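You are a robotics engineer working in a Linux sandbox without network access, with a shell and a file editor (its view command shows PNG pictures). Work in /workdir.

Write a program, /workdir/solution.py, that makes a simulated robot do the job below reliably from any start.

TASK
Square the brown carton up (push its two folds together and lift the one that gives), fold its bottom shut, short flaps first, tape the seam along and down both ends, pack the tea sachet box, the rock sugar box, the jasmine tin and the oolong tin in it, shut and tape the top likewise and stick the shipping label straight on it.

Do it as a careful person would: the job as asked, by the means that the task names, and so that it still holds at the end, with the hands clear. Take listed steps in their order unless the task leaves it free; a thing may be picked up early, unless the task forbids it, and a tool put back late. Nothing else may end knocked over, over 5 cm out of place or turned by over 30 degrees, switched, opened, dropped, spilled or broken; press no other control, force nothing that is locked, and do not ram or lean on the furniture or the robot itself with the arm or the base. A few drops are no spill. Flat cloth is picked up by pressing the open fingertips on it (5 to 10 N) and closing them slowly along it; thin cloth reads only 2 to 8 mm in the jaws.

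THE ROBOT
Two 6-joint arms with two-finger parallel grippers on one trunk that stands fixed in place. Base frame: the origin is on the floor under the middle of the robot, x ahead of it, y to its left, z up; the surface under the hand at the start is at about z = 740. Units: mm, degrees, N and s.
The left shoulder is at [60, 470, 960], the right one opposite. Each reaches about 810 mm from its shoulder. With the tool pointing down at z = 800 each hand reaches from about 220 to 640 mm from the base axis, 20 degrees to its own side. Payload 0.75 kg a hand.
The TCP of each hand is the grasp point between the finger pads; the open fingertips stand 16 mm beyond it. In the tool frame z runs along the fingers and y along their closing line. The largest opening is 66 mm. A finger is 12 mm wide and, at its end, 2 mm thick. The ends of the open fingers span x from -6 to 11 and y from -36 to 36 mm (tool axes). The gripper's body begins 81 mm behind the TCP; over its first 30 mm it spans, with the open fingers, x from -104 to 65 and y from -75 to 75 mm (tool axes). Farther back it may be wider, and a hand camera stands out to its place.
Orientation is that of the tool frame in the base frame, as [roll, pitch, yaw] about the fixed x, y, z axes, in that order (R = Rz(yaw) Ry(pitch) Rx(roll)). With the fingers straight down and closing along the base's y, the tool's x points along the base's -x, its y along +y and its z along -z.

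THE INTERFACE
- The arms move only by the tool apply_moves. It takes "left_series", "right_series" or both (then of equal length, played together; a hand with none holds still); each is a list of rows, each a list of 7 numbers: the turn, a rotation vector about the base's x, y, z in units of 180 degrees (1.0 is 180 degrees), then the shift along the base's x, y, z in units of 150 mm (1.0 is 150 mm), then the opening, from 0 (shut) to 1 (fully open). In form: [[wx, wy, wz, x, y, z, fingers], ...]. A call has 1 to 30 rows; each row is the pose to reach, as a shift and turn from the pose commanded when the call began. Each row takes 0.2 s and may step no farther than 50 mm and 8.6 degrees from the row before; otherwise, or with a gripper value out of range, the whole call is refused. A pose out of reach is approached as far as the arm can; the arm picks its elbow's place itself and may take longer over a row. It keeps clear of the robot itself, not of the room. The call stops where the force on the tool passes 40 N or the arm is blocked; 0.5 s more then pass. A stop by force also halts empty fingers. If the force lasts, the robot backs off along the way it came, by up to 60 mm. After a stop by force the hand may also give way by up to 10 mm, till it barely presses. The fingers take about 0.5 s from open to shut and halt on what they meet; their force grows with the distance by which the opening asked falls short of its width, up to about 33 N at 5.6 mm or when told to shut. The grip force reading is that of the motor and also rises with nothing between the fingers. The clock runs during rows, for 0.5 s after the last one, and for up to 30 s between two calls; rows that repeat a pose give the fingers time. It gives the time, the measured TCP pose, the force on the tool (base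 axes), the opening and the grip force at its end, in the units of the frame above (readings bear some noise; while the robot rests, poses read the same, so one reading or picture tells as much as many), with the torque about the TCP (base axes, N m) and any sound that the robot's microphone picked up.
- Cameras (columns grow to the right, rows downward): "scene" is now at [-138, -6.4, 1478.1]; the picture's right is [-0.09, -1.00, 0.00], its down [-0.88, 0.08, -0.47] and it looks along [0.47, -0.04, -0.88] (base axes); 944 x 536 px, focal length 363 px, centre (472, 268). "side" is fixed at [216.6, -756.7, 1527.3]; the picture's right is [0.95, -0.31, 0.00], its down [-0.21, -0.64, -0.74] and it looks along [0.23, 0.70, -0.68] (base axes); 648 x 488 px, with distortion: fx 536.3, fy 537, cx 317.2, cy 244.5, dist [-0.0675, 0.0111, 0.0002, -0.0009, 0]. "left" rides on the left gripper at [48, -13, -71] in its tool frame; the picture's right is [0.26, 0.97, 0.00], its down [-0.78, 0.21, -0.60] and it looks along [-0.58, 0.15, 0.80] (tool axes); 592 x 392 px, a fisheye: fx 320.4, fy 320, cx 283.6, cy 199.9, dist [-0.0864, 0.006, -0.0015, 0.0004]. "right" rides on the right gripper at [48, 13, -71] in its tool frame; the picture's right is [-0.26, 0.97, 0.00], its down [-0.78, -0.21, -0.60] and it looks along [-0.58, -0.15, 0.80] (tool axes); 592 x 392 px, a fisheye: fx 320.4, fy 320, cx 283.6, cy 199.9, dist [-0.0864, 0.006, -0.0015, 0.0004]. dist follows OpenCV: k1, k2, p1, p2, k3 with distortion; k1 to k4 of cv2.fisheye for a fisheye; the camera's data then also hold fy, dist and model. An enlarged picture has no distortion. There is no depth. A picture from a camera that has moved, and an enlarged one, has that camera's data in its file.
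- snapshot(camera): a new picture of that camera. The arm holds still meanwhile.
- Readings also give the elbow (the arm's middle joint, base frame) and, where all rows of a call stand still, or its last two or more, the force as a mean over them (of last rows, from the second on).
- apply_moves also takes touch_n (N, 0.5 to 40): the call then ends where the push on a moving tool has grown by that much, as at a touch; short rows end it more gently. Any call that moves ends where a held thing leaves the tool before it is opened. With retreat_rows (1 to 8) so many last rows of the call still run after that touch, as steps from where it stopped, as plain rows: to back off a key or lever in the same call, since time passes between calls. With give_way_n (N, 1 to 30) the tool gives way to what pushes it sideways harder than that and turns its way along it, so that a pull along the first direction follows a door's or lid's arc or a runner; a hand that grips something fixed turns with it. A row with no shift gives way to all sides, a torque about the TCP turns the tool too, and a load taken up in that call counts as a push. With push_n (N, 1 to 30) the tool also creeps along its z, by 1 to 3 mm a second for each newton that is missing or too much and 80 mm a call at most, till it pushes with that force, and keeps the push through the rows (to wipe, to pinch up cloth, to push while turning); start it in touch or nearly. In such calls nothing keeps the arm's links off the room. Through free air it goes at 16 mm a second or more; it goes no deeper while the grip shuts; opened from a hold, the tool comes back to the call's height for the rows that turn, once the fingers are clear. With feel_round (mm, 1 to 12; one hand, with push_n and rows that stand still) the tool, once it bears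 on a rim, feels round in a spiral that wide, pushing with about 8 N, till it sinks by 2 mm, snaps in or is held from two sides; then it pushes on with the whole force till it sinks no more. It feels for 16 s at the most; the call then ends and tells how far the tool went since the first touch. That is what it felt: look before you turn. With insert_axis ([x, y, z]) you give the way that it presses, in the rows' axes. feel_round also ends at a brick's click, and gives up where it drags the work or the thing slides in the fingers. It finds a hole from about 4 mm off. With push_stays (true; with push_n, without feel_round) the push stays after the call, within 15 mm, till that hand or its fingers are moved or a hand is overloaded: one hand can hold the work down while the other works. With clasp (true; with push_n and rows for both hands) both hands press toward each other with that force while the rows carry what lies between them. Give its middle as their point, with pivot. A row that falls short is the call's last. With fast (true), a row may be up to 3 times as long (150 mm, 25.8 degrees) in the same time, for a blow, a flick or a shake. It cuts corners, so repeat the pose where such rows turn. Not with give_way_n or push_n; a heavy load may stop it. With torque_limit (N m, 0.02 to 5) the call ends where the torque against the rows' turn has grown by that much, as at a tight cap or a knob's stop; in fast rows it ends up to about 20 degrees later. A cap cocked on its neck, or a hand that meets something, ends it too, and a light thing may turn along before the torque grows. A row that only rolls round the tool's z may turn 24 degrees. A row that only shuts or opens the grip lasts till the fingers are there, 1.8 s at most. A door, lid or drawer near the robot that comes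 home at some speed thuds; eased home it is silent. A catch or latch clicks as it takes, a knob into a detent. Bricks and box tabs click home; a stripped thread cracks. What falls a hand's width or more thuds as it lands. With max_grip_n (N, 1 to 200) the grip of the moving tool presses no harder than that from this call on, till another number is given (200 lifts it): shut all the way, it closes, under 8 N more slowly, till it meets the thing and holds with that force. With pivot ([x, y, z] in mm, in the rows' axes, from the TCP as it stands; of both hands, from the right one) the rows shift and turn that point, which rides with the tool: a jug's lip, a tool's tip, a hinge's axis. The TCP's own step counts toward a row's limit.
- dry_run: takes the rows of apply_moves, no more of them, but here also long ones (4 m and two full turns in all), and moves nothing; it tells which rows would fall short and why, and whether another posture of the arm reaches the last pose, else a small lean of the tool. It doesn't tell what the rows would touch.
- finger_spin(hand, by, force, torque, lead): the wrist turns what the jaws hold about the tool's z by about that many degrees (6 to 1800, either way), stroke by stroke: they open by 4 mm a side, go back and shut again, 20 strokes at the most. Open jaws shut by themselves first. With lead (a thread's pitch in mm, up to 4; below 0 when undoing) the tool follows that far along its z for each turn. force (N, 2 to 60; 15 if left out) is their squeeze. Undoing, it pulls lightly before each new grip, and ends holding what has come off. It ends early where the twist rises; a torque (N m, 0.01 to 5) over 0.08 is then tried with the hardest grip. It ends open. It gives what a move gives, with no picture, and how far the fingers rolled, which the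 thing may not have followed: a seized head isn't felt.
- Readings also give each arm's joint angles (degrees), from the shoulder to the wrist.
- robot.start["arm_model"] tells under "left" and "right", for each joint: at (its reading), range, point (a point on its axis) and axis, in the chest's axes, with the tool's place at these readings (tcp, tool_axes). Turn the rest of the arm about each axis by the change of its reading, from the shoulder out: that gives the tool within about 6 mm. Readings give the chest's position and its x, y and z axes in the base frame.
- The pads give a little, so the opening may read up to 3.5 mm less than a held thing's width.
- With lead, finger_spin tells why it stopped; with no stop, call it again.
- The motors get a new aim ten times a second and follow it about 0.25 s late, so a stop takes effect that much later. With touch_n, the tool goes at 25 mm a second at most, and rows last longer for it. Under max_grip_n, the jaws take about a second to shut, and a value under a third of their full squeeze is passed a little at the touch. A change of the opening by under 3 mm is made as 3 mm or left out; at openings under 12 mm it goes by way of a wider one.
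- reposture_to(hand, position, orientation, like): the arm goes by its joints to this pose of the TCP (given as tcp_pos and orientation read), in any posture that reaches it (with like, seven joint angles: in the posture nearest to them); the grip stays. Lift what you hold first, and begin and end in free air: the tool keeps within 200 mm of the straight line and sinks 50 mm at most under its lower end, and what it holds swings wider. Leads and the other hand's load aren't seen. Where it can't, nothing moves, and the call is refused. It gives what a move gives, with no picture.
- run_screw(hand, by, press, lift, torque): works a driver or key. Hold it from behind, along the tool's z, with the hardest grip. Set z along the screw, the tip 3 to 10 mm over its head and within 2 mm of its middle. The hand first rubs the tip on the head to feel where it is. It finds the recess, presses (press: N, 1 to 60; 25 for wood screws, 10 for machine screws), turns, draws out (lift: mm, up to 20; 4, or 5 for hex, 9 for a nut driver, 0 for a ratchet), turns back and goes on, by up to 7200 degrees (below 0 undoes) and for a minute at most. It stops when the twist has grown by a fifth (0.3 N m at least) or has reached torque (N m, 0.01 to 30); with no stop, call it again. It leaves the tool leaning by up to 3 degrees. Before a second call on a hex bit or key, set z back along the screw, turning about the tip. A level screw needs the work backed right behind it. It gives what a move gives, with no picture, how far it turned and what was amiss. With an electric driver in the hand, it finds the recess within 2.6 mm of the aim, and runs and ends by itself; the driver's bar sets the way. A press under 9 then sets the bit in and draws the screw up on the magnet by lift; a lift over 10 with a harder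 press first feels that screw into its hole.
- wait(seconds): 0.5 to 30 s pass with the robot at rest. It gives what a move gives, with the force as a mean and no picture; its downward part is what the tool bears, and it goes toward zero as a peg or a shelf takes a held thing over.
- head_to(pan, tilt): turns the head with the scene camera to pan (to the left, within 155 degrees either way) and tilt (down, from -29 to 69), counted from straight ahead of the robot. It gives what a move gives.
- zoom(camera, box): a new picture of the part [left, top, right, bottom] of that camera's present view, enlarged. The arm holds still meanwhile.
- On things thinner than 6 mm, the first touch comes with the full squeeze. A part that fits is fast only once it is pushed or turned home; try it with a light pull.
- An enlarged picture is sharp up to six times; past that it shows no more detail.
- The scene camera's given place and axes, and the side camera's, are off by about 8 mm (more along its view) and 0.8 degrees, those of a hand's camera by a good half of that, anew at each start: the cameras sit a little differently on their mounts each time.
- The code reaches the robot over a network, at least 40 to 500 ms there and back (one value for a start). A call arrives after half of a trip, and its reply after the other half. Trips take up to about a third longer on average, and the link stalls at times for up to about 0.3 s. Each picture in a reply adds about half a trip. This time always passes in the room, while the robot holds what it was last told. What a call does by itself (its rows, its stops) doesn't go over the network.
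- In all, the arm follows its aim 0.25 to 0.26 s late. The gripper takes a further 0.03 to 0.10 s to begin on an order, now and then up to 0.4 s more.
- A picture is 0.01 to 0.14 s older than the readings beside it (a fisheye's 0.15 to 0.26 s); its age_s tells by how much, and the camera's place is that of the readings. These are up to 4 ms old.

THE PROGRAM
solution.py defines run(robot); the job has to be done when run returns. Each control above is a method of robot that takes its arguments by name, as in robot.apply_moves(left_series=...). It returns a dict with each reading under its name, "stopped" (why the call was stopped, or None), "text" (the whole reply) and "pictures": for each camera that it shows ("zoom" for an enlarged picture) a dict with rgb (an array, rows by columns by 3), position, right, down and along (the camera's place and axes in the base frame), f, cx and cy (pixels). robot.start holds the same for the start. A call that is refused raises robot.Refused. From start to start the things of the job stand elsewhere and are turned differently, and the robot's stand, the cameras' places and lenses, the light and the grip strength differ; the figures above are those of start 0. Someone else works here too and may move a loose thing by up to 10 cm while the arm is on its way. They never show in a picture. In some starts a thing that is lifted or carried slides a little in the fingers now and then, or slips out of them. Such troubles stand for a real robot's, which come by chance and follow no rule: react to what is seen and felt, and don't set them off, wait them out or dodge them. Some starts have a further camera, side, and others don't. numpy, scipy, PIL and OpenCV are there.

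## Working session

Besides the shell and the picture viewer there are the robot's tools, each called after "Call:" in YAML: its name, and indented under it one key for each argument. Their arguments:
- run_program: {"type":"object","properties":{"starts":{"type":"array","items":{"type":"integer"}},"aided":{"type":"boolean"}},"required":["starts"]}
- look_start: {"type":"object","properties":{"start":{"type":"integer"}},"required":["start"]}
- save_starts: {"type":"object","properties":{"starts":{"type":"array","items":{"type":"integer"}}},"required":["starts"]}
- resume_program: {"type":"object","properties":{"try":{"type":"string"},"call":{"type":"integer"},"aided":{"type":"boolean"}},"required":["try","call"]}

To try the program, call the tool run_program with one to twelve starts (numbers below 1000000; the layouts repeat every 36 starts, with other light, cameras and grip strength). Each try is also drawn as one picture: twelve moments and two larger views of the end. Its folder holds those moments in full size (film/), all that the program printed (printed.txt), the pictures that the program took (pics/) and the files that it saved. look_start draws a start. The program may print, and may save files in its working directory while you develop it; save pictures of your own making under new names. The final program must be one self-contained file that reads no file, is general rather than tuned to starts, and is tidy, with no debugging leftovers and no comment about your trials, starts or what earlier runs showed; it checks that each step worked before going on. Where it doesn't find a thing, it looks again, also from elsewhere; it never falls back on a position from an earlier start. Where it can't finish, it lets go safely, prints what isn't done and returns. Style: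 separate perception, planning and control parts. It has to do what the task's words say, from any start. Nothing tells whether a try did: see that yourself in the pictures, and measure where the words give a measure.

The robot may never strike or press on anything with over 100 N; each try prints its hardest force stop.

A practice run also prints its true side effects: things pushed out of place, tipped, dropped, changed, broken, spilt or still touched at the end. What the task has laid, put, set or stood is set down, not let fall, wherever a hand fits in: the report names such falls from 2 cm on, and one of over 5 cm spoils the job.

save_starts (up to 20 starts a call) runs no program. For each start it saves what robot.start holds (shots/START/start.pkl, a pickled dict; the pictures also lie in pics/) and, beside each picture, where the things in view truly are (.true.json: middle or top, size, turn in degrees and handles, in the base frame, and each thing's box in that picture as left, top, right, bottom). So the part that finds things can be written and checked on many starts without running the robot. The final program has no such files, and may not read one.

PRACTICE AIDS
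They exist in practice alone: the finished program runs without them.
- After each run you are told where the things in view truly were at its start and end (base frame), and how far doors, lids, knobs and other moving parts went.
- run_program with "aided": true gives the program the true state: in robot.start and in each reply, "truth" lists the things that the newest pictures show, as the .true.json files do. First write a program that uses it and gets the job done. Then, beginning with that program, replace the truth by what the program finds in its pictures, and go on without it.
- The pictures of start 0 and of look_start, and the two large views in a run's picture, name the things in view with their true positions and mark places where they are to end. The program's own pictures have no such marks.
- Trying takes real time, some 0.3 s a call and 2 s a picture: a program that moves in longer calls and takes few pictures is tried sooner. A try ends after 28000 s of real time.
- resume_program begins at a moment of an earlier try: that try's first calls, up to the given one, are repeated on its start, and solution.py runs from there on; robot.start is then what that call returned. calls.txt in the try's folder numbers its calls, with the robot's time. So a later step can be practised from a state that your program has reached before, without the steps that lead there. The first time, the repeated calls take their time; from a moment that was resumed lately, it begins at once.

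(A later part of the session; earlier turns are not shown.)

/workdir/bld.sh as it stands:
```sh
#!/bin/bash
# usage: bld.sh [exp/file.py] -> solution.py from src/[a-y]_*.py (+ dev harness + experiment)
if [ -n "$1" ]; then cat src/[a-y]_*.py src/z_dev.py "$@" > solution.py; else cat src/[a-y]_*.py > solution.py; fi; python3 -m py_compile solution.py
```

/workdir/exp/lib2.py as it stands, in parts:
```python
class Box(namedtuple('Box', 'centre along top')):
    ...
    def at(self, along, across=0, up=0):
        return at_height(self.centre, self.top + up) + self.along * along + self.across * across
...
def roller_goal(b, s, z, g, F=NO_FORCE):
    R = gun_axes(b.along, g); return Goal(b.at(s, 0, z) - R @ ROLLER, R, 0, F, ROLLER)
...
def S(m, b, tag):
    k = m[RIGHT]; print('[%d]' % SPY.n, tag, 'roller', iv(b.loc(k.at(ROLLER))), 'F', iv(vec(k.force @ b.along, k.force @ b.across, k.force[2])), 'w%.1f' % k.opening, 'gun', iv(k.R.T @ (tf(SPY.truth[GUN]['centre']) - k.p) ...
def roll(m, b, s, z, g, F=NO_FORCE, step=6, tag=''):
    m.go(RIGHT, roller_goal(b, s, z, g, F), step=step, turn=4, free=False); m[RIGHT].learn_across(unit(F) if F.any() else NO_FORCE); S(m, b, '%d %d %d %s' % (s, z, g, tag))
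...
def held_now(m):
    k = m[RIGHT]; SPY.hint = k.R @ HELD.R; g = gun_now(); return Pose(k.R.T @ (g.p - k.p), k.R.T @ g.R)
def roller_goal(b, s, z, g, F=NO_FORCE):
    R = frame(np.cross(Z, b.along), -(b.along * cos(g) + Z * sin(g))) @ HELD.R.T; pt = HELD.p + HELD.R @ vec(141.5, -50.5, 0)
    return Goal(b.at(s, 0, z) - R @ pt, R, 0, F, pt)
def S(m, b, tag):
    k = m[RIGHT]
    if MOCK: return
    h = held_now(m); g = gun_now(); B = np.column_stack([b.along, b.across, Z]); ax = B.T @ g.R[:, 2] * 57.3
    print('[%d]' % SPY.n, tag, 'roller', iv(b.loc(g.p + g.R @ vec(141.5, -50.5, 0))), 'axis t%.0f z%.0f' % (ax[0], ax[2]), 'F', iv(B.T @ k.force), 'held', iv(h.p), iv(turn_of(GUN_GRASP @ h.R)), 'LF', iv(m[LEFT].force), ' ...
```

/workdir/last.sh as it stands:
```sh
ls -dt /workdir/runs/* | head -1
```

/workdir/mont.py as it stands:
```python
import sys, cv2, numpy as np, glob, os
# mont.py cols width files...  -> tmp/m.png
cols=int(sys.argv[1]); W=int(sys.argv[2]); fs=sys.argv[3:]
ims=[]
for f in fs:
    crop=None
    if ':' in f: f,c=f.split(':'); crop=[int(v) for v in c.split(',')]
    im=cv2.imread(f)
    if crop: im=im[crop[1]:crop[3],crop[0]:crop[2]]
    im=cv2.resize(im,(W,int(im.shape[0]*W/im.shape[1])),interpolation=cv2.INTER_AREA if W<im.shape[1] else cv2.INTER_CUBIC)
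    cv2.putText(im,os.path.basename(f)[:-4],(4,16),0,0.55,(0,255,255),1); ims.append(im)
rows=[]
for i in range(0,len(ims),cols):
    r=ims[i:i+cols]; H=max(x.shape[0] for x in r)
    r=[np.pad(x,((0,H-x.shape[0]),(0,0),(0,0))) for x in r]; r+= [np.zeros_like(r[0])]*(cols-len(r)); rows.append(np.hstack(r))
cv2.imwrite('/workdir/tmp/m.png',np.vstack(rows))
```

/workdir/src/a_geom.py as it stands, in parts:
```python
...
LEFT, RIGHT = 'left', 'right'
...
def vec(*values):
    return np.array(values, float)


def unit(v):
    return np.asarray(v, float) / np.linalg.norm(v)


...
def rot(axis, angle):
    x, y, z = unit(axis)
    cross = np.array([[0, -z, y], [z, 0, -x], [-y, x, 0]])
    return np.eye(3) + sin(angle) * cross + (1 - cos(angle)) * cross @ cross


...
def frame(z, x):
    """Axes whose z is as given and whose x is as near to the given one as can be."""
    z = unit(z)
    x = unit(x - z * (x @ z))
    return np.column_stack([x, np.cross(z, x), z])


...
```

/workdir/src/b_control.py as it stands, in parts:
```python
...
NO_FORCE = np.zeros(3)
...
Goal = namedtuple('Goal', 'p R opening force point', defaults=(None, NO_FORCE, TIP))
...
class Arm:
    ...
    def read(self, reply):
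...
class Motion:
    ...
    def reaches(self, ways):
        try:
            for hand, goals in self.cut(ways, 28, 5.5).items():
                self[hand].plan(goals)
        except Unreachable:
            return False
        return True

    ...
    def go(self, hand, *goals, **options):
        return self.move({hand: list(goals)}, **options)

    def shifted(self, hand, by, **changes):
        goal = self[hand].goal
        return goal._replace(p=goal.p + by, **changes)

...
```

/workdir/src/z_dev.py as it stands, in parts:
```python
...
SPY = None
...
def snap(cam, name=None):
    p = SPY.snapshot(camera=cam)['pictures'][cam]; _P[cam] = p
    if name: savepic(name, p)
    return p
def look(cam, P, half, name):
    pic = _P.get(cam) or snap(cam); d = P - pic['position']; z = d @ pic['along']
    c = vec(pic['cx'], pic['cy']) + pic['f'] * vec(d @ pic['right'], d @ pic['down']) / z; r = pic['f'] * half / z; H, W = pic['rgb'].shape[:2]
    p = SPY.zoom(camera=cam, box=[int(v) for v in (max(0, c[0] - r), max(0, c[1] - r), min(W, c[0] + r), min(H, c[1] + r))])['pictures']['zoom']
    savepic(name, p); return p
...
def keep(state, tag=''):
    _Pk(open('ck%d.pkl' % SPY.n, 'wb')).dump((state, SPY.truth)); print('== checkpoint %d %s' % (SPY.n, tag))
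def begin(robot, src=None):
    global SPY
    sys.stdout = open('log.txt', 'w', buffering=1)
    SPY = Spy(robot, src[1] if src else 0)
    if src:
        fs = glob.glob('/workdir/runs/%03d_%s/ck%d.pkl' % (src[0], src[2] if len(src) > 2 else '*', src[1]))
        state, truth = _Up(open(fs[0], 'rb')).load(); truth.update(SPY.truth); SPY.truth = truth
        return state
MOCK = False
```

Call:
resume_program:
  try: "059_start31"
  call: 179
  aided: true

```text
start 31: the program ran to its end; ended at 409 s after 38 calls; force stops 0; side effects: parcel back bottom is still touched; parcel gun is still touched; picture: runs/064_start31/film.png
truly, at the start (base frame, mm): brown carton middle [386.0, -51.0, 742.0], turned -97.0 degrees; tea sachet box middle [402.0, 186.0, 761.0], turned 145.0 degrees; brown carton inside top [342.0, -46.0, 818.0], turned -97.0 degrees; rock sugar box middle [474.0, 331.0, 758.0], turned 97.0 degrees; jasmine tin middle [388.0, 337.0, 761.0], turned 116.0 degrees; oolong tin middle [539.0, 159.0, 761.0], turned 124.0 degrees; shipping label middle [653.0, -323.0, 815.0], turned -103.0 degrees; brown carton back bottom flap middle [280.0, -189.0, 751.0], turned to 0.0 degrees (shut 90.0, open 0.0); brown carton back wall middle [368.0, -200.0, 751.0], turned to 178.0 degrees (shut 90.0, open 0.0); brown carton front bottom flap middle [298.0, -40.0, 742.0], turned to 0.0 degrees (shut 90.0, open 0.0); brown carton left bottom flap middle [306.0, -6.0, 748.0], turned to 0.0 degrees (shut 90.0, open 0.0); brown carton left wall middle [390.0, -16.0, 748.0], turned to 2.0 degrees (shut 90.0, open 0.0); brown carton back top flap middle [456.0, -211.0, 751.0], turned to 0.0 degrees (shut 90.0, open 0.0); brown carton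 front top flap middle [474.0, -62.0, 742.0], turned to 0.0 degrees (shut 90.0, open 0.0); brown carton left top flap middle [475.0, -26.0, 748.0], turned to 0.0 degrees (shut 90.0, open 0.0); red tape gun middle [429.0, -392.0, 769.0], turned -9.0 degrees
truly, at the end (base frame, mm): brown carton middle [308.0, -78.0, 866.0], turned -35.0 degrees; tea sachet box middle [402.0, 186.0, 761.0], turned 145.0 degrees; brown carton inside top [352.0, -15.0, 911.0], turned -35.0 degrees; rock sugar box middle [474.0, 331.0, 758.0], turned 97.0 degrees; jasmine tin middle [388.0, 337.0, 761.0], turned 116.0 degrees; oolong tin middle [539.0, 159.0, 761.0], turned 124.0 degrees; shipping label middle [653.0, -323.0, 815.0], turned -103.0 degrees; brown carton back bottom flap middle [378.0, 15.0, 917.0], turned to 90.4 degrees (shut 90.0, open 0.0); brown carton back wall middle [399.0, 46.0, 866.0], turned to 91.7 degrees (shut 90.0, open 0.0); red tape gun middle [219.0, 80.0, 994.0], turned -39.0 degrees; brown carton right bottom flap middle [415.0, -57.0, 912.0], turned to 91.1 degrees (shut 90.0, open 0.0); brown carton front bottom flap middle [330.0, -46.0, 916.0], turned to 90.4 degrees (shut 90.0, open 0.0); brown carton left bottom flap middle [293.0, 25.0, 910.0], turned to 94.2 degrees (shut 90.0, open 0.0); brown carton right wall middle [446.0, -79.0, 866.0], turned to 88.3 degrees (shut 90.0, open 0.0); brown carton left wall middle [262.0, 48.0, 866.0], turned to 88.3 degrees (shut 90.0, open 0.0); brown carton back top flap middle [401.0, 48.0, 778.0], turned to -3.2 degrees (shut 90.0, open 0.0)
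truly, parts that move: brown carton back bottom flap turns from 90 (shut) to 0 (open) degrees: 0 at the start, 0 to 90.4 on the way, 90.4 at the end; brown carton back wall turns from 90 (shut) to 0 (open) degrees: 178 at the start, 91.7 to 178 on the way, 91.7 at the end; brown carton front bottom flap turns from 90 (shut) to 0 (open) degrees: 0 at the start, 0 to 90.5 on the way, 90.4 at the end; brown carton left bottom flap turns from 90 (shut) to 0 (open) degrees: 0 at the start, 0 to 94.2 on the way, 94.2 at the end; brown carton left wall turns from 90 (shut) to 0 (open) degrees: 2 at the start, 2 to 88.3 on the way, 88.3 at the end; brown carton back top flap turns from 90 (shut) to 0 (open) degrees: 0 at the start, -3.6 to 0 on the way, -3.2 at the end; brown carton front top flap turns from 90 (shut) to 0 (open) degrees: 0 at the start, 0 to 6.4 on the way, 6.2 at the end; brown carton left top flap turns from 90 (shut) to 0 (open) degrees: 0 at the start, 0 to 0 on the way, 0 at the end
```

```bash
cd /workdir; d=$(./last.sh); cat $d/log.txt; python3 mont.py 3 560 $d/a0.png:300,100,620,400 $d/a1.png:300,100,620,400 $d/a2.png:300,100,620,400
```

```text
[181] -135 -60 140  roller (-133,1,-58) axis t-0 z0 F (-3,4,-7) held (58,-20,-4) (-5,2,-0) LF (-2,1,26)  
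[182] -127 -60 140  roller (-127,-1,-60) axis t-0 z0 F (-4,4,-6) held (58,-20,-4) (-5,2,-0) LF (-2,1,26)  
[183] -125 -60 140  roller (-127,6,-65) axis t2 z0 F (-8,3,-6) held (59,-21,-3) (-4,3,1) LF (-3,2,27)  
[184] -125 -50 140  roller (-127,6,-59) axis t2 z0 F (-5,-0,-7) held (59,-21,-3) (-4,4,2) LF (-3,1,27)  
   !! [185] heard: rip
[185] -125 -40 140  roller (-126,9,-45) axis t2 z-0 F (-5,-1,-8) held (59,-21,-1) (-4,4,2) LF (-2,2,25)  
   !! [186] heard: rip
[186] -125 -20 140  roller (-127,11,-28) axis t3 z-0 F (-5,0,-7) held (59,-22,-1) (-3,5,2) LF (-3,2,26)  
   !! [187] heard: rip
[187] -125 -3 140  roller (-127,12,-8) axis t3 z-0 F (-5,1,-7) held (58,-21,-1) (-3,5,2) LF (-3,1,26)  
[188] -125 10 130  roller (-124,20,11) axis t6 z-1 F (-2,3,-6) held (61,-20,-0) (-1,7,1) LF (-2,1,25)  
[189] -120 19 110  roller (-120,21,19) axis t5 z-3 F (-2,4,-5) held (60,-20,1) (-2,7,1) LF (-2,1,24)  
[190] -106 18 90  roller (-105,19,16) axis t4 z-4 F (-2,5,-4) held (60,-20,1) (-1,6,1) LF (-2,1,25)  
   !! [191] heard: rip
[191] -106 12 90  roller (-96,-1,12) axis t-1 z-0 F (1,1,3) held (61,-18,2) (-2,7,-1) LF (-1,-1,22)  
   !! [192] heard: rip
[192] -90 12 90  roller (-90,1,11) axis t-0 z0 F (-2,3,6) held (61,-18,2) (-1,7,-1) LF (-2,1,23)  
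   !! [193] heard: rip
[193] -65 12 90  roller (-59,3,11) axis t0 z0 F (-3,3,7) held (61,-18,3) (-0,7,-1) LF (-3,0,24)  
   !! [194] heard: rip
[194] -40 12 90  roller (-34,4,11) axis t1 z0 F (-1,3,6) held (61,-18,3) (0,7,-1) LF (-3,1,25)  
[198] left holds | l p(395,39,933) miss(-1,1,-2) r1 F(1,1,22) w4
      BBF:90 BTF:-2 BW:92 FBF:90 LBF:94 LW:88 RBF:92 RW:88 (307,-74,866) y-36 t90
[199] -15 12 70  roller (-19,3,11) axis t-1 z1 F (-2,-3,5) held (61,-19,3) (-0,6,-0) LF (0,1,23)  
   !! [200] heard: rip
[200] 15 12 70  roller (15,1,11) axis t0 z1 F (-3,-3,6) held (61,-19,3) (0,6,-0) LF (1,1,24)  
   !! [201] heard: rip
[201] 50 12 70  roller (51,2,11) axis t-1 z1 F (-4,-4,6) held (61,-19,3) (-0,6,0) LF (1,2,23)  
   !! [202] heard: rip
[202] 80 12 70  roller (81,3,11) axis t-1 z1 F (-3,-4,5) held (60,-19,4) (-1,6,0) LF (-1,1,23)  
   !! [203] heard: rip
[203] 105 12 65  roller (120,-1,3) axis t-1 z2 F (-0,-2,2) held (59,-18,4) (-0,6,0) LF (1,-0,22)  
== checkpoint 204 
[205] 114 17 55  roller (121,4,17) axis t0 z1 F (-3,-4,-6) held (60,-18,3) (0,5,-0) LF (-1,1,22)  
[206] 130 14 42  roller (133,1,11) axis t-1 z2 F (-3,-4,-4) held (60,-18,4) (-1,6,-0) LF (2,1,23)  
[207] 131 0 32  roller (135,3,-4) axis t-0 z1 F (-3,-4,-3) held (60,-18,4) (-1,6,-1) LF (1,1,23)  
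[208] 125 -8 30  roller (124,-1,-10) axis t1 z1 F (3,-0,-1) held (60,-18,4) (-0,5,-1) LF (2,-0,23)  
   !! [209] heard: rip
[209] 125 -30 30 all roller (126,-0,-12) axis t1 z0 F (6,3,5) held (60,-17,3) (-0,4,-1) LF (2,-1,22)  8 (306,-75,866) y-36 t90
[210] 125 -55 30 all roller (125,-4,-15) axis t-2 z1 F (16,5,11) held (56,-24,2) (-2,3,6) LF (3,-3,20)  8 (305,-77,866) y-36 t90
   !! [211] heard: snap
[211] 125 -78 30 all roller (130,-15,-127) axis t3 z2 F (-1,0,-4) held (59,-14,1) (-0,3,-4) LF (2,-1,22)  8 (308,-78,866) y-35 t90
== checkpoint 212 
[213] 125 -78 40 all roller (128,-8,-97) axis t2 z3 F (5,4,-6) held (60,-14,2) (-1,3,-4) LF (2,1,21)  8 (308,-78,866) y-35 t90
[214] 125 -78 48 all roller (136,-9,-84) axis t1 z3 F (5,4,-6) held (60,-15,1) (-1,3,-4) LF (3,-1,21)  8 (308,-78,866) y-35 t90
[215] 125 -78 54 all roller (145,-8,-79) axis t0 z3 F (9,3,-2) held (60,-14,1) (-1,3,-4) LF (2,-2,22)  8 (308,-78,866) y-35 t90
[216] 125 -78 60 all roller (150,-7,-75) axis t-1 z2 F (9,4,-1) held (61,-15,2) (-1,4,-4) LF (3,-2,21)  8 (308,-78,866) y-35 t90
== checkpoint 217 
```

View /workdir/tmp/m.png

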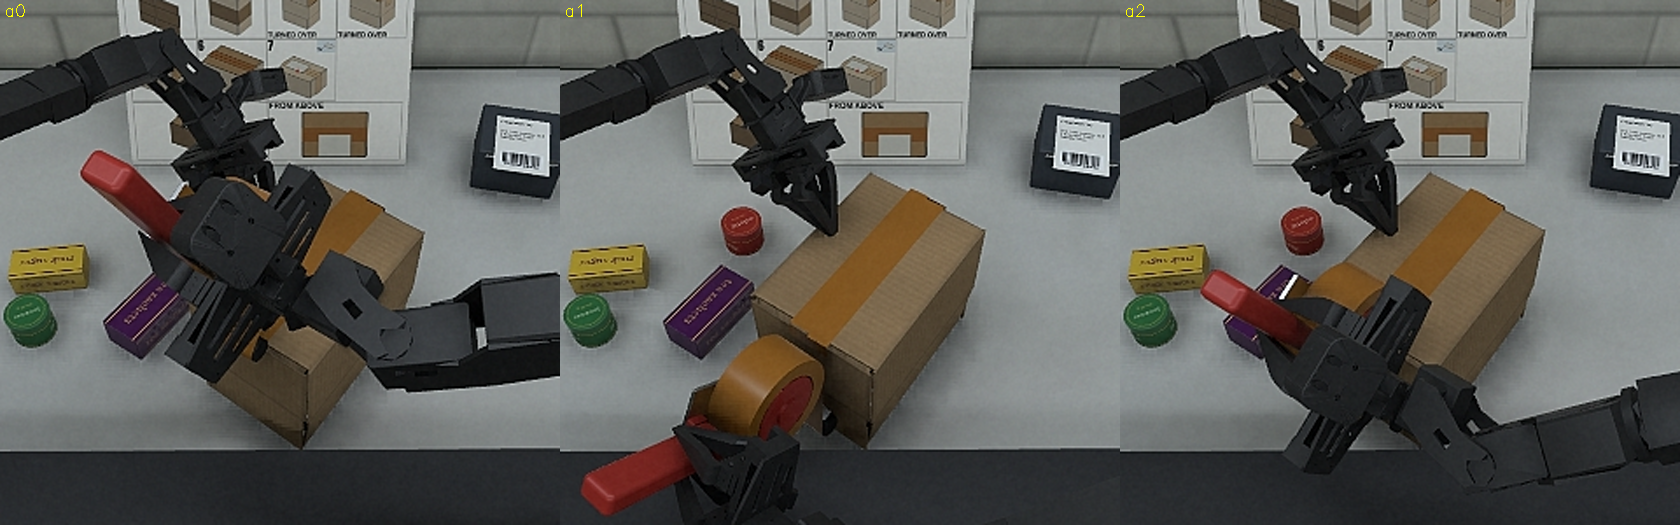

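```bash
cd /workdir
cat > exp/h4.py <<'E'
def run(robot):
    global HELD
    m, gun, b, HELD = begin(robot, (64, 204)); snap('scene'); t, n = b.along, b.across
    if not MOCK: HELD = held_now(m)
    m[RIGHT].trim = m[RIGHT].trim[0] + t * -8, m[RIGHT].trim[1]
    roll(m, b, 116, 14, 50); roll(m, b, 128, 10, 35); roll(m, b, 129, -4, 20); roll(m, b, 125.5, -8, 15, -t * 3)
    look('side', b.at(125, 0, 0), 60, 'a0')
    for z in (-18, -28, -40):
        m.go(RIGHT, roller_goal(b, 125.5, z, 15, -t * 3), step=5, free=False); S(m, b, z)
    look('side', b.at(125, 0, 0), 60, 'a1'); look('scene', b.at(125, 0, 0), 70, 'a2'); keep((m, gun, b, HELD))
E
./bld.sh exp/lib1.py exp/lib2.py exp/h4.py && python3 mock.py 31 | tail -1
```

```text
mock ok: calls 8 rows 44
```

Call:
resume_program:
  try: "064_start31"
  call: 204
  aided: true

```text
start 31: the program crashed; ended at 401 s after 8 calls; force stops 0; side effects: parcel back bottom is still touched; parcel gun is still touched; parcel gun does not stay where it was left; picture: runs/065_start31/film.png
truly, at the start (base frame, mm): brown carton middle [386.0, -51.0, 742.0], turned -97.0 degrees; tea sachet box middle [402.0, 186.0, 761.0], turned 145.0 degrees; brown carton inside top [342.0, -46.0, 818.0], turned -97.0 degrees; rock sugar box middle [474.0, 331.0, 758.0], turned 97.0 degrees; jasmine tin middle [388.0, 337.0, 761.0], turned 116.0 degrees; oolong tin middle [539.0, 159.0, 761.0], turned 124.0 degrees; shipping label middle [653.0, -323.0, 815.0], turned -103.0 degrees; brown carton back bottom flap middle [280.0, -189.0, 751.0], turned to 0.0 degrees (shut 90.0, open 0.0); brown carton back wall middle [368.0, -200.0, 751.0], turned to 178.0 degrees (shut 90.0, open 0.0); brown carton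 front bottom flap middle [298.0, -40.0, 742.0], turned to 0.0 degrees (shut 90.0, open 0.0); brown carton left bottom flap middle [306.0, -6.0, 748.0], turned to 0.0 degrees (shut 90.0, open 0.0); brown carton left wall middle [390.0, -16.0, 748.0], turned to 2.0 degrees (shut 90.0, open 0.0); brown carton back top flap middle [456.0, -211.0, 751.0], turned to 0.0 degrees (shut 90.0, open 0.0); brown carton front top flap middle [474.0, -62.0, 742.0], turned to 0.0 degrees (shut 90.0, open 0.0); brown carton left top flap middle [475.0, -26.0, 748.0], turned to 0.0 degrees (shut 90.0, open 0.0); red tape gun middle [429.0, -392.0, 769.0], turned -9.0 degrees
truly, at the end (base frame, mm): brown carton middle [306.0, -75.0, 866.0], turned -36.0 degrees; tea sachet box middle [402.0, 186.0, 761.0], turned 145.0 degrees; brown carton inside top [351.0, -13.0, 911.0], turned -36.0 degrees; rock sugar box middle [474.0, 331.0, 758.0], turned 97.0 degrees; jasmine tin middle [388.0, 337.0, 761.0], turned 116.0 degrees; oolong tin middle [539.0, 159.0, 761.0], turned 124.0 degrees; shipping label middle [653.0, -323.0, 815.0], turned -103.0 degrees; brown carton back bottom flap middle [377.0, 16.0, 917.0], turned to 90.4 degrees (shut 90.0, open 0.0); brown carton back wall middle [399.0, 47.0, 866.0], turned to 91.7 degrees (shut 90.0, open 0.0); red tape gun middle [154.0, 131.0, 988.0], turned -37.0 degrees; brown carton right bottom flap middle [413.0, -56.0, 912.0], turned to 91.3 degrees (shut 90.0, open 0.0); brown carton front bottom flap middle [328.0, -44.0, 917.0], turned to 90.4 degrees (shut 90.0, open 0.0); brown carton left bottom flap middle [292.0, 28.0, 910.0], turned to 94.2 degrees (shut 90.0, open 0.0); brown carton right wall middle [443.0, -79.0, 866.0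], turned to 88.3 degrees (shut 90.0, open 0.0); brown carton left wall middle [262.0, 52.0, 866.0], turned to 88.3 degrees (shut 90.0, open 0.0); brown carton back top flap middle [400.0, 48.0, 778.0], turned to -2.1 degrees (shut 90.0, open 0.0)
truly, parts that move: brown carton back bottom flap turns from 90 (shut) to 0 (open) degrees: 0 at the start, 0 to 90.4 on the way, 90.4 at the end; brown carton back wall turns from 90 (shut) to 0 (open) degrees: 178 at the start, 91.7 to 178 on the way, 91.7 at the end; brown carton front bottom flap turns from 90 (shut) to 0 (open) degrees: 0 at the start, 0 to 90.5 on the way, 90.4 at the end; brown carton left bottom flap turns from 90 (shut) to 0 (open) degrees: 0 at the start, 0 to 94.2 on the way, 94.2 at the end; brown carton left wall turns from 90 (shut) to 0 (open) degrees: 2 at the start, 2 to 88.3 on the way, 88.3 at the end; brown carton back top flap turns from 90 (shut) to 0 (open) degrees: 0 at the start, -2.1 to 0 on the way, -2.1 at the end; brown carton front top flap turns from 90 (shut) to 0 (open) degrees: 0 at the start, 0 to 6.4 on the way, 6.2 at the end; brown carton left top flap turns from 90 (shut) to 0 (open) degrees: 0 at the start, 0 to 0 on the way, 0 at the end
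Traceback (most recent call last):
  File "solution.py", line 797, in run
    m.go(RIGHT, roller_goal(b, 125.5, z, 15, -t * 3), step=5, free=False); S(m, b, z)
                                                                           ~^^^^^^^^^
  File "solution.py", line 788, in S
    print('[%d]' % SPY.n, tag, 'roller', iv(b.loc(g.p + g.R @ vec(141.5, -50.5, 0))), 'axis t%.0f z%.0f' % (ax[0], ax[2]), 'F', iv(B.T @ k.force), 'held', iv(h.p), iv(turn_of(GUN_GRASP @ h.R)), 'LF', iv(m[LEFT].force), '' if GUN in SPY.fresh else 'STALE', angs()[-24:] if 'all' in tag else '')
                                                                                                                                                                                                                                                                                ^^^^^^^^^^^^
TypeError: argument of type 'int' is not iterable
```

```bash
cd /workdir; d=$(./last.sh); cat $d/log.txt; python3 mont.py 3 600 $d/a0.png $d/a1.png $d/a2.png
```

```text
[206] 116 14 50  roller (115,3,12) axis t-0 z1 F (-3,-3,-4) held (60,-18,3) (-0,5,-1) LF (0,0,24)  
[207] 128 10 35  roller (128,-2,6) axis t-1 z2 F (-3,-5,-4) held (60,-17,4) (-1,5,-1) LF (2,1,23)  
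[208] 129 -4 20  roller (129,-0,-10) axis t-1 z2 F (-4,-3,-3) held (60,-17,4) (-1,5,-1) LF (1,1,22)  
[209] 125 -8 15  roller (125,-3,-13) axis t1 z1 F (-2,-3,-3) held (60,-17,4) (-0,5,-1) LF (2,-1,22)  [ WARN:0@0.038] global loadsave.cpp:275 findDecoder imread_('/workdir/runs/065_start31/a1.png'): can't open/read file: check file path/integrity
Traceback (most recent call last):
  File "/workdir/mont.py", line 10, in <module>
    im=cv2.resize(im,(W,int(im.shape[0]*W/im.shape[1])),interpolation=cv2.INTER_AREA if W<im.shape[1] else cv2.INTER_CUBIC)
                            ^^^^^^^^
AttributeError: 'NoneType' object has no attribute 'shape'
```

View /workdir/tmp/m.png

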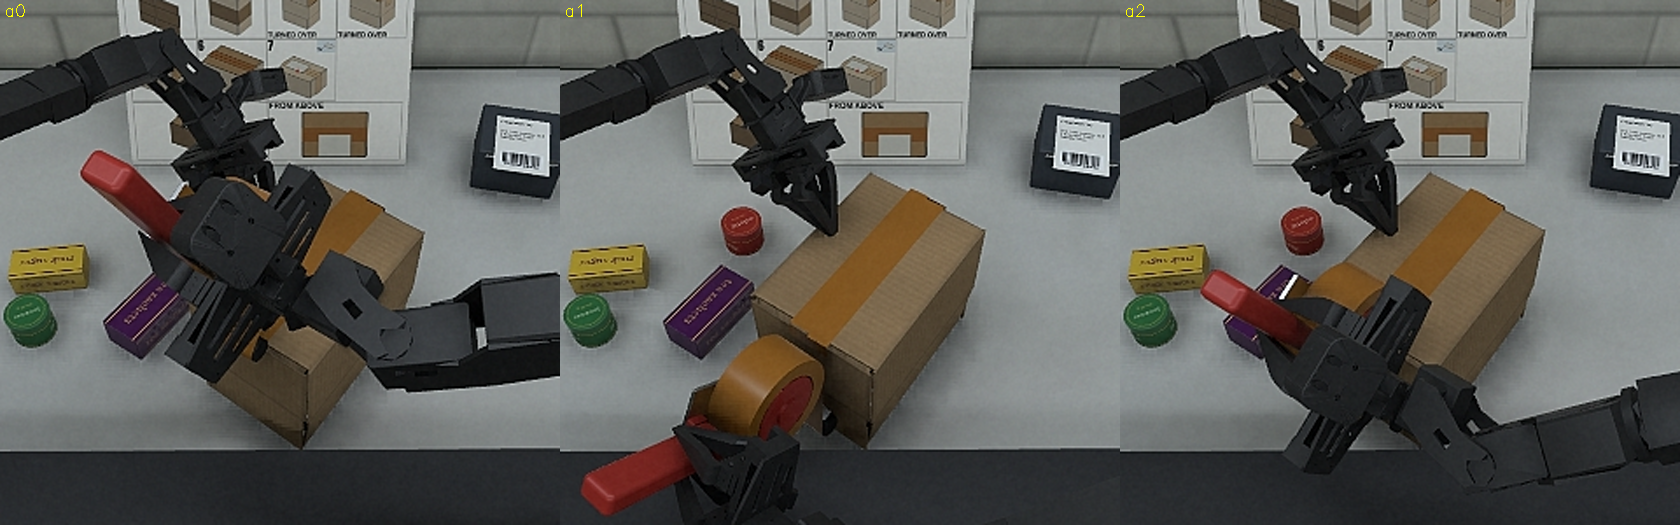

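```bash
cd /workdir; sed -i "s/if 'all' in tag else '')/if 'all' in str(tag) else '')/" exp/lib2.py; ./bld.sh exp/lib1.py exp/lib2.py exp/h4.py && python3 mock.py 31 | tail -1
```

```text
mock ok: calls 8 rows 44
```

Call:
resume_program:
  try: "064_start31"
  call: 204
  aided: true

```text
start 31: the program ran to its end; ended at 404 s after 12 calls; force stops 0; side effects: parcel back bottom is still touched; parcel gun is still touched; picture: runs/066_start31/film.png
truly, at the start (base frame, mm): brown carton middle [386.0, -51.0, 742.0], turned -97.0 degrees; tea sachet box middle [402.0, 186.0, 761.0], turned 145.0 degrees; brown carton inside top [342.0, -46.0, 818.0], turned -97.0 degrees; rock sugar box middle [474.0, 331.0, 758.0], turned 97.0 degrees; jasmine tin middle [388.0, 337.0, 761.0], turned 116.0 degrees; oolong tin middle [539.0, 159.0, 761.0], turned 124.0 degrees; shipping label middle [653.0, -323.0, 815.0], turned -103.0 degrees; brown carton back bottom flap middle [280.0, -189.0, 751.0], turned to 0.0 degrees (shut 90.0, open 0.0); brown carton back wall middle [368.0, -200.0, 751.0], turned to 178.0 degrees (shut 90.0, open 0.0); brown carton front bottom flap middle [298.0, -40.0, 742.0], turned to 0.0 degrees (shut 90.0, open 0.0); brown carton left bottom flap middle [306.0, -6.0, 748.0], turned to 0.0 degrees (shut 90.0, open 0.0); brown carton left wall middle [390.0, -16.0, 748.0], turned to 2.0 degrees (shut 90.0, open 0.0); brown carton back top flap middle [456.0, -211.0, 751.0], turned to 0.0 degrees (shut 90.0, open 0.0); brown carton front top flap middle [474.0, -62.0, 742.0], turned to 0.0 degrees (shut 90.0, open 0.0); brown carton left top flap middle [475.0, -26.0, 748.0], turned to 0.0 degrees (shut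 90.0, open 0.0); red tape gun middle [429.0, -392.0, 769.0], turned -9.0 degrees
truly, at the end (base frame, mm): brown carton middle [306.0, -75.0, 866.0], turned -36.0 degrees; tea sachet box middle [402.0, 186.0, 761.0], turned 145.0 degrees; brown carton inside top [351.0, -13.0, 911.0], turned -36.0 degrees; rock sugar box middle [474.0, 331.0, 758.0], turned 97.0 degrees; jasmine tin middle [388.0, 337.0, 761.0], turned 116.0 degrees; oolong tin middle [539.0, 159.0, 761.0], turned 124.0 degrees; shipping label middle [653.0, -323.0, 815.0], turned -103.0 degrees; brown carton back bottom flap middle [377.0, 16.0, 917.0], turned to 90.4 degrees (shut 90.0, open 0.0); brown carton back wall middle [399.0, 47.0, 866.0], turned to 91.7 degrees (shut 90.0, open 0.0); red tape gun middle [154.0, 130.0, 964.0], turned -37.0 degrees; brown carton right bottom flap middle [413.0, -56.0, 912.0], turned to 91.2 degrees (shut 90.0, open 0.0); brown carton front bottom flap middle [328.0, -44.0, 917.0], turned to 90.4 degrees (shut 90.0, open 0.0); brown carton left bottom flap middle [292.0, 28.0, 910.0], turned to 94.2 degrees (shut 90.0, open 0.0); brown carton left wall middle [262.0, 52.0, 866.0], turned to 88.3 degrees (shut 90.0, open 0.0); brown carton back top flap middle [400.0, 48.0, 778.0], turned to -2.1 degrees (shut 90.0, open 0.0); brown carton left top flap middle [262.0, 52.0, 781.0], turned to 0.0 degrees (shut 90.0, open 0.0)
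truly, parts that move: brown carton back bottom flap turns from 90 (shut) to 0 (open) degrees: 0 at the start, 0 to 90.4 on the way, 90.4 at the end; brown carton back wall turns from 90 (shut) to 0 (open) degrees: 178 at the start, 91.7 to 178 on the way, 91.7 at the end; brown carton front bottom flap turns from 90 (shut) to 0 (open) degrees: 0 at the start, 0 to 90.5 on the way, 90.4 at the end; brown carton left bottom flap turns from 90 (shut) to 0 (open) degrees: 0 at the start, 0 to 94.2 on the way, 94.2 at the end; brown carton left wall turns from 90 (shut) to 0 (open) degrees: 2 at the start, 2 to 88.3 on the way, 88.3 at the end; brown carton back top flap turns from 90 (shut) to 0 (open) degrees: 0 at the start, -2.1 to 0 on the way, -2.1 at the end; brown carton front top flap turns from 90 (shut) to 0 (open) degrees: 0 at the start, 0 to 0 on the way, 0 at the end; brown carton left top flap turns from 90 (shut) to 0 (open) degrees: 0 at the start, 0 to 0 on the way, 0 at the end
```

```bash
cd /workdir; d=$(./last.sh); tail -n +5 $d/log.txt; python3 mont.py 3 600 $d/a0.png $d/a1.png $d/a2.png
```

```text
[212] -18 roller (125,-2,-23) axis t1 z1 F (2,0,-3) held (59,-17,4) (-0,5,-1) LF (1,0,22)  
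[213] -28 roller (125,-3,-34) axis t0 z2 F (1,1,-2) held (59,-16,4) (-1,5,-1) LF (1,1,22)  
[214] -40 roller (125,-4,-47) axis t0 z2 F (2,-1,-2) held (60,-17,4) (-1,5,-1) LF (1,0,23)  
== checkpoint 216 
```

View /workdir/tmp/m.png

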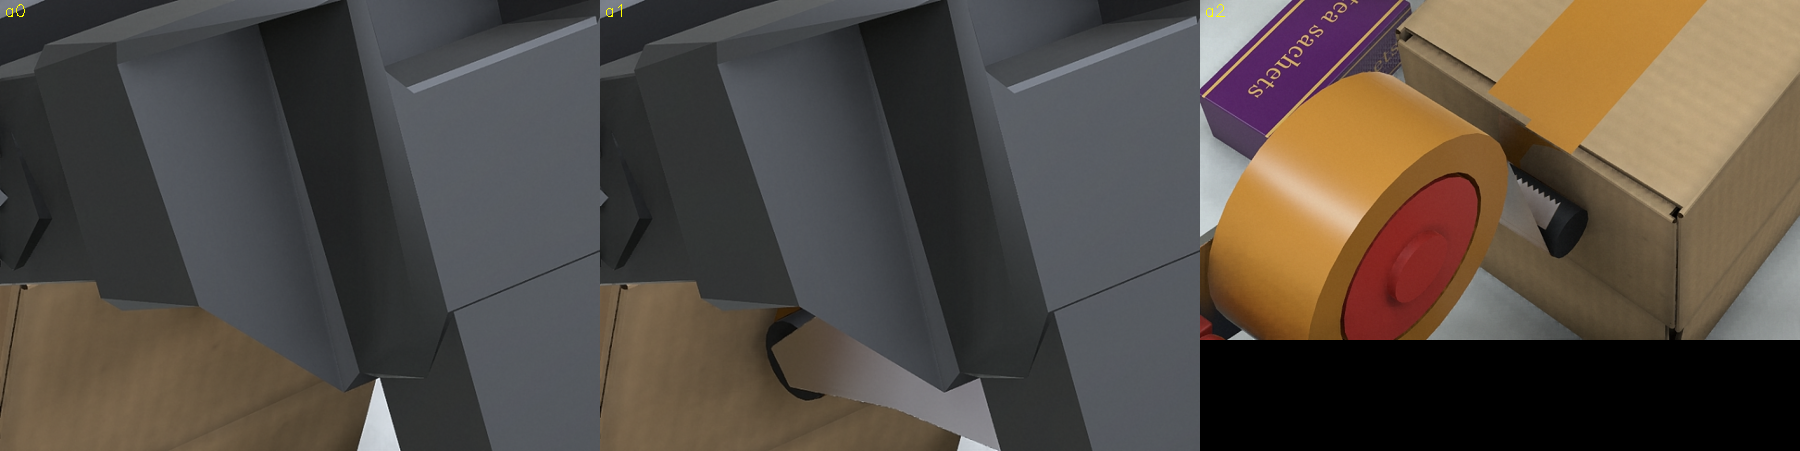

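```bash
cd /workdir; d=$(./last.sh); python3 -c "
import cv2; print(cv2.imread('$d/a2.png').shape)"; python3 mont.py 1 1100 $d/a2.png:380,80,700,440
```

```text
(536, 944, 3)
```

View /workdir/tmp/m.png

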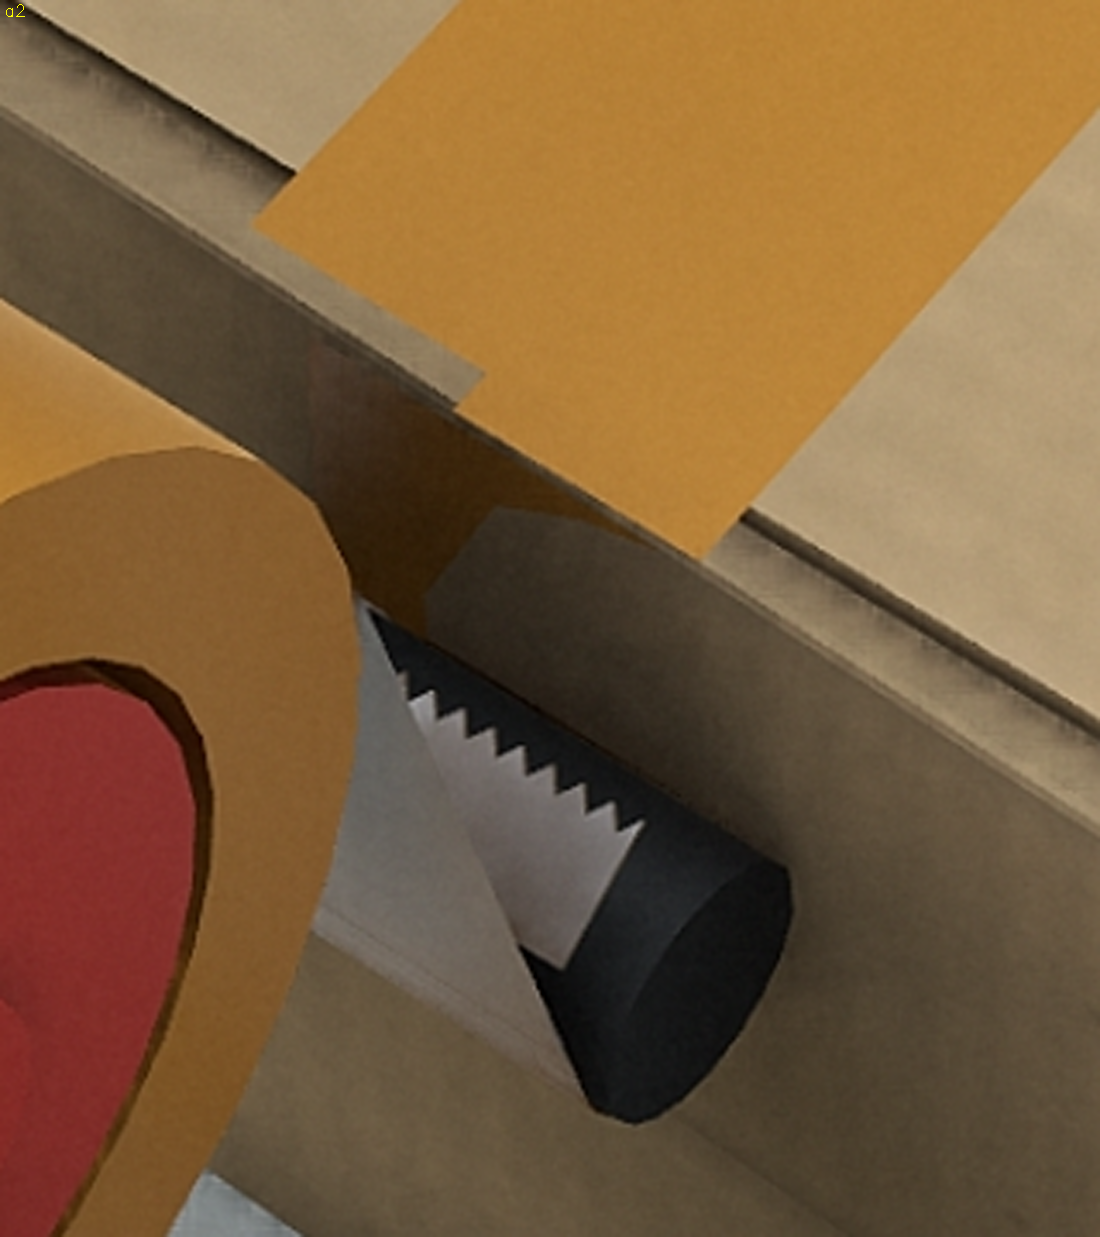

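```bash
cd /workdir; cat > exp/h5.py <<'E'
def run(robot):
    global HELD
    m, gun, b, HELD = begin(robot, (66, 216)); snap('scene'); t, n = b.along, b.across
    def go(s, z, g, F=NO_FORCE):
        m.go(RIGHT, roller_goal(b, s, z, g, F), step=6, turn=3, free=False); S(m, b, (s, z, g)); return 'snap' in SPY.last.get('text', '')
    go(125.5, -55, 15, -t * 3)
    for g in (25, 35, 43, 50, 56, 62):
        if go(125.5, -55, g, -t * 3): break
    else:
        for z in (-62, -70, -78):
            if go(130, z, 55, -t * 3): break
    keep((m, gun, b, HELD))
    go(150, -45, 45); m.go(RIGHT, roller_goal(b, 170, 60, 60)); m.go(RIGHT, roller_goal(b, 100, 80, 70)._replace(p=roller_goal(b, 100, 80, 70).p - n * 170)); S(m, b, 'away')
    snap('scene'); look('scene', b.at(113, 0, -30), 90, 'a0'); keep((m, gun, b, HELD))
E
./bld.sh exp/lib1.py exp/lib2.py exp/h5.py && python3 mock.py 31 | tail -1
```

```text
mock ok: calls 15 rows 66
```

Call:
resume_program:
  try: "066_start31"
  call: 216
  aided: true

```text
start 31: the program ran to its end; ended at 421 s after 12 calls; force stops 0; side effects: parcel back bottom is still touched; parcel gun is still touched; picture: runs/067_start31/film.png
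truly, at the start (base frame, mm): brown carton middle [386.0, -51.0, 742.0], turned -97.0 degrees; tea sachet box middle [402.0, 186.0, 761.0], turned 145.0 degrees; brown carton inside top [342.0, -46.0, 818.0], turned -97.0 degrees; rock sugar box middle [474.0, 331.0, 758.0], turned 97.0 degrees; jasmine tin middle [388.0, 337.0, 761.0], turned 116.0 degrees; oolong tin middle [539.0, 159.0, 761.0], turned 124.0 degrees; shipping label middle [653.0, -323.0, 815.0], turned -103.0 degrees; brown carton back bottom flap middle [280.0, -189.0, 751.0], turned to 0.0 degrees (shut 90.0, open 0.0); brown carton back wall middle [368.0, -200.0, 751.0], turned to 178.0 degrees (shut 90.0, open 0.0); brown carton front bottom flap middle [298.0, -40.0, 742.0], turned to 0.0 degrees (shut 90.0, open 0.0); brown carton left bottom flap middle [306.0, -6.0, 748.0], turned to 0.0 degrees (shut 90.0, open 0.0); brown carton left wall middle [390.0, -16.0, 748.0], turned to 2.0 degrees (shut 90.0, open 0.0); brown carton back top flap middle [456.0, -211.0, 751.0], turned to 0.0 degrees (shut 90.0, open 0.0); brown carton front top flap middle [474.0, -62.0, 742.0], turned to 0.0 degrees (shut 90.0, open 0.0); brown carton left top flap middle [475.0, -26.0, 748.0], turned to 0.0 degrees (shut 90.0, open 0.0); red tape gun middle [429.0, -392.0, 769.0], turned -9.0 degrees
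truly, at the end (base frame, mm): brown carton middle [306.0, -75.0, 866.0], turned -36.0 degrees; tea sachet box middle [402.0, 186.0, 761.0], turned 145.0 degrees; brown carton inside top [351.0, -13.0, 911.0], turned -36.0 degrees; rock sugar box middle [474.0, 331.0, 758.0], turned 97.0 degrees; jasmine tin middle [388.0, 337.0, 761.0], turned 116.0 degrees; oolong tin middle [539.0, 159.0, 761.0], turned 124.0 degrees; shipping label middle [653.0, -323.0, 815.0], turned -103.0 degrees; brown carton back bottom flap middle [377.0, 16.0, 917.0], turned to 90.3 degrees (shut 90.0, open 0.0); brown carton back wall middle [399.0, 47.0, 866.0], turned to 91.7 degrees (shut 90.0, open 0.0); red tape gun middle [168.0, -91.0, 1147.0], turned -33.0 degrees; brown carton front bottom flap middle [328.0, -44.0, 917.0], turned to 90.4 degrees (shut 90.0, open 0.0); brown carton left bottom flap middle [292.0, 28.0, 910.0], turned to 94.2 degrees (shut 90.0, open 0.0); brown carton left wall middle [262.0, 51.0, 866.0], turned to 88.3 degrees (shut 90.0, open 0.0); brown carton back top flap middle [400.0, 48.0, 778.0], turned to -2.1 degrees (shut 90.0, open 0.0); brown carton left top flap middle [262.0, 52.0, 781.0], turned to 0.0 degrees (shut 90.0, open 0.0); brown carton front top flap middle [309.0, -71.0, 778.0], turned to 6.6 degrees (shut 90.0, open 0.0)
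truly, parts that move: brown carton back bottom flap turns from 90 (shut) to 0 (open) degrees: 0 at the start, 0 to 90.4 on the way, 90.3 at the end; brown carton back wall turns from 90 (shut) to 0 (open) degrees: 178 at the start, 91.7 to 178 on the way, 91.7 at the end; brown carton front bottom flap turns from 90 (shut) to 0 (open) degrees: 0 at the start, 0 to 90.5 on the way, 90.4 at the end; brown carton left bottom flap turns from 90 (shut) to 0 (open) degrees: 0 at the start, 0 to 94.2 on the way, 94.2 at the end; brown carton left wall turns from 90 (shut) to 0 (open) degrees: 2 at the start, 2 to 88.3 on the way, 88.3 at the end; brown carton back top flap turns from 90 (shut) to 0 (open) degrees: 0 at the start, -2.1 to 0 on the way, -2.1 at the end; brown carton front top flap turns from 90 (shut) to 0 (open) degrees: 0 at the start, 0 to 6.6 on the way, 6.6 at the end; brown carton left top flap turns from 90 (shut) to 0 (open) degrees: 0 at the start, 0 to 0 on the way, 0 at the end
```

```bash
cd /workdir; d=$(./last.sh); cat $d/log.txt; python3 mont.py 1 900 $d/a0.png
```

```text
[218] (125.5, -55, 15) roller (125,-3,-61) axis t0 z2 F (1,0,-2) held (59,-17,5) (-1,5,-1) LF (1,1,22)  
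[219] (125.5, -55, 25) roller (126,-2,-66) axis t0 z2 F (5,4,-6) held (60,-16,4) (-1,5,-2) LF (1,1,23)  
[220] (125.5, -55, 35) roller (126,-3,-63) axis t0 z2 F (6,5,-6) held (60,-16,4) (-1,5,-2) LF (1,0,22)  
[221] (125.5, -55, 43) roller (126,-2,-61) axis t1 z1 F (5,4,-5) held (60,-17,3) (0,5,-2) LF (1,-0,23)  
[222] (125.5, -55, 50) roller (128,-2,-59) axis t1 z1 F (5,6,-5) held (60,-17,3) (1,5,-2) LF (0,0,22)  
   !! [223] heard: snap
[223] (125.5, -55, 56) roller (128,-2,-56) axis t1 z1 F (6,5,-4) held (60,-17,3) (0,5,-1) LF (1,1,21)  
== checkpoint 223 
[224] (150, -45, 45) roller (156,-5,-47) axis t-0 z2 F (-3,-4,-4) held (60,-17,4) (-1,5,-1) LF (-0,1,22)  
[226] away roller (107,-167,79) axis t0 z-1 F (1,4,-4) held (63,-16,5) (-1,7,-1) LF (0,0,23)  
== checkpoint 228 
```

View /workdir/tmp/m.png

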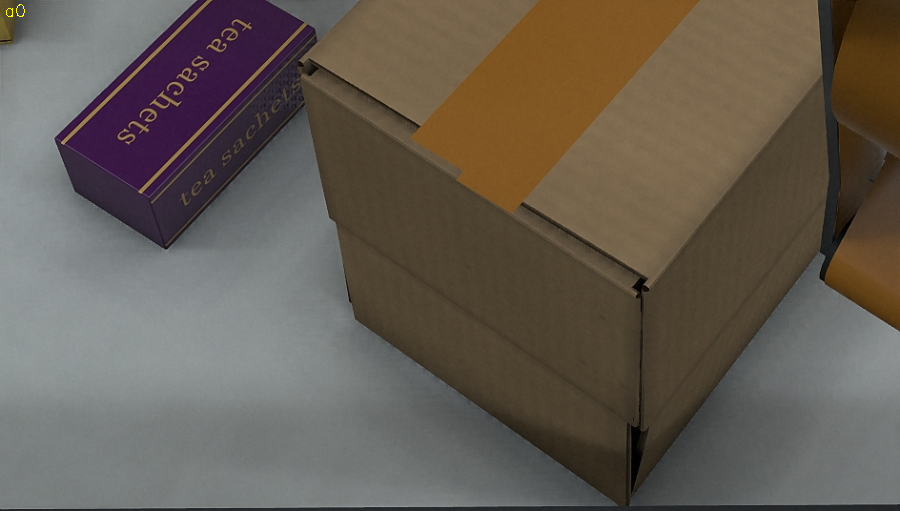

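```bash
cd /workdir; cat >> exp/lib2.py <<'E'
CAM = {LEFT: (vec(48, -13, -71), vec(-.58, .15, .8), vec(.26, .97, 0)), RIGHT: (vec(48, 13, -71), vec(-.58, -.15, .8), vec(-.26, .97, 0))}
def cam_goal(h, eye, target, roll=0, opening=66):
    a = unit(target - eye); R = frame(a, rot(a, roll) @ np.cross(a, Z)) @ frame(CAM[h][1], CAM[h][2]).T
    return Goal(eye - R @ CAM[h][0], R, opening)
E
cat > exp/h6.py <<'E'
def run(robot):
    global HELD
    m, gun, b, HELD = begin(robot, (64, 204)); snap('scene'); t, n = b.along, b.across
    if not MOCK: HELD = held_now(m)
    m[RIGHT].trim = m[RIGHT].trim[0] + t * -8, m[RIGHT].trim[1]
    def go(s, z, g, F=NO_FORCE):
        m.go(RIGHT, roller_goal(b, s, z, g, F), step=6, turn=3, free=False); S(m, b, (s, z, g)); return 'snap' in SPY.last.get('text', '')
    roll(m, b, 116, 14, 50); roll(m, b, 128, 10, 35); roll(m, b, 129, 0, 15); roll(m, b, 125.5, -3, 10, -t * 6)
    for z in (-20, -40, -55): go(125.5, z, 10, -t * 6)
    look('scene', b.at(125, 0, 0), 70, 'a0')
    for g in (35, 50, 56, 62):
        if go(125.5, -55, g, -t * 5): break
    go(150, -45, 45); m.go(RIGHT, roller_goal(b, 170, 60, 60)); m.go(RIGHT, roller_goal(b, 100, 80, 70)._replace(p=roller_goal(b, 100, 80, 70).p - n * 170)); S(m, b, 'away')
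    m.go(LEFT, m.shifted(LEFT, Z * 80, force=NO_FORCE), step=10)
    snap('scene'); look('scene', b.at(113, 0, -30), 90, 'a1'); keep((m, gun, b, HELD))
    for r in (0, 45, -45, 90, -90, 135, 180, -135):
        g = cam_goal(LEFT, b.at(-200, 90, 130), b.at(-113, 0, -30), r)
        if m.reaches({LEFT: [g]}): m.go(LEFT, g); SPY.wait(seconds=0.5); snap('left', 'a2'); print(r); break
E
./bld.sh exp/lib1.py exp/lib2.py exp/h6.py && python3 mock.py 31 | tail -2
```

```text
== checkpoint 221 
mock ok: calls 17 rows 118
```

```bash
cd /workdir; python3 - <<'E'
s=open('exp/h6.py').read()
s=s[:s.index("    for r in (0, 45")]+"""    for e, r in [(e, r) for e in ((-180, 80, 90), (-165, 80, 110), (-150, 80, 120)) for r in range(0, 360, 20)]:
        g = cam_goal(LEFT, b.at(*e), b.at(-113, 0, -30), r)
        if m.reaches({LEFT: [g]}) and g.p[2] > 950: m.go(LEFT, g); SPY.wait(seconds=0.5); snap('left', 'a2'); print(e, r, g.p); break
"""
open('exp/h6.py','w').write(s)
E
./bld.sh exp/lib1.py exp/lib2.py exp/h6.py && python3 mock.py 31 | tail -2
```

```text
(-150, 80, 120) 260 [480.2 -52.4 964.4]
mock ok: calls 21 rows 146
```

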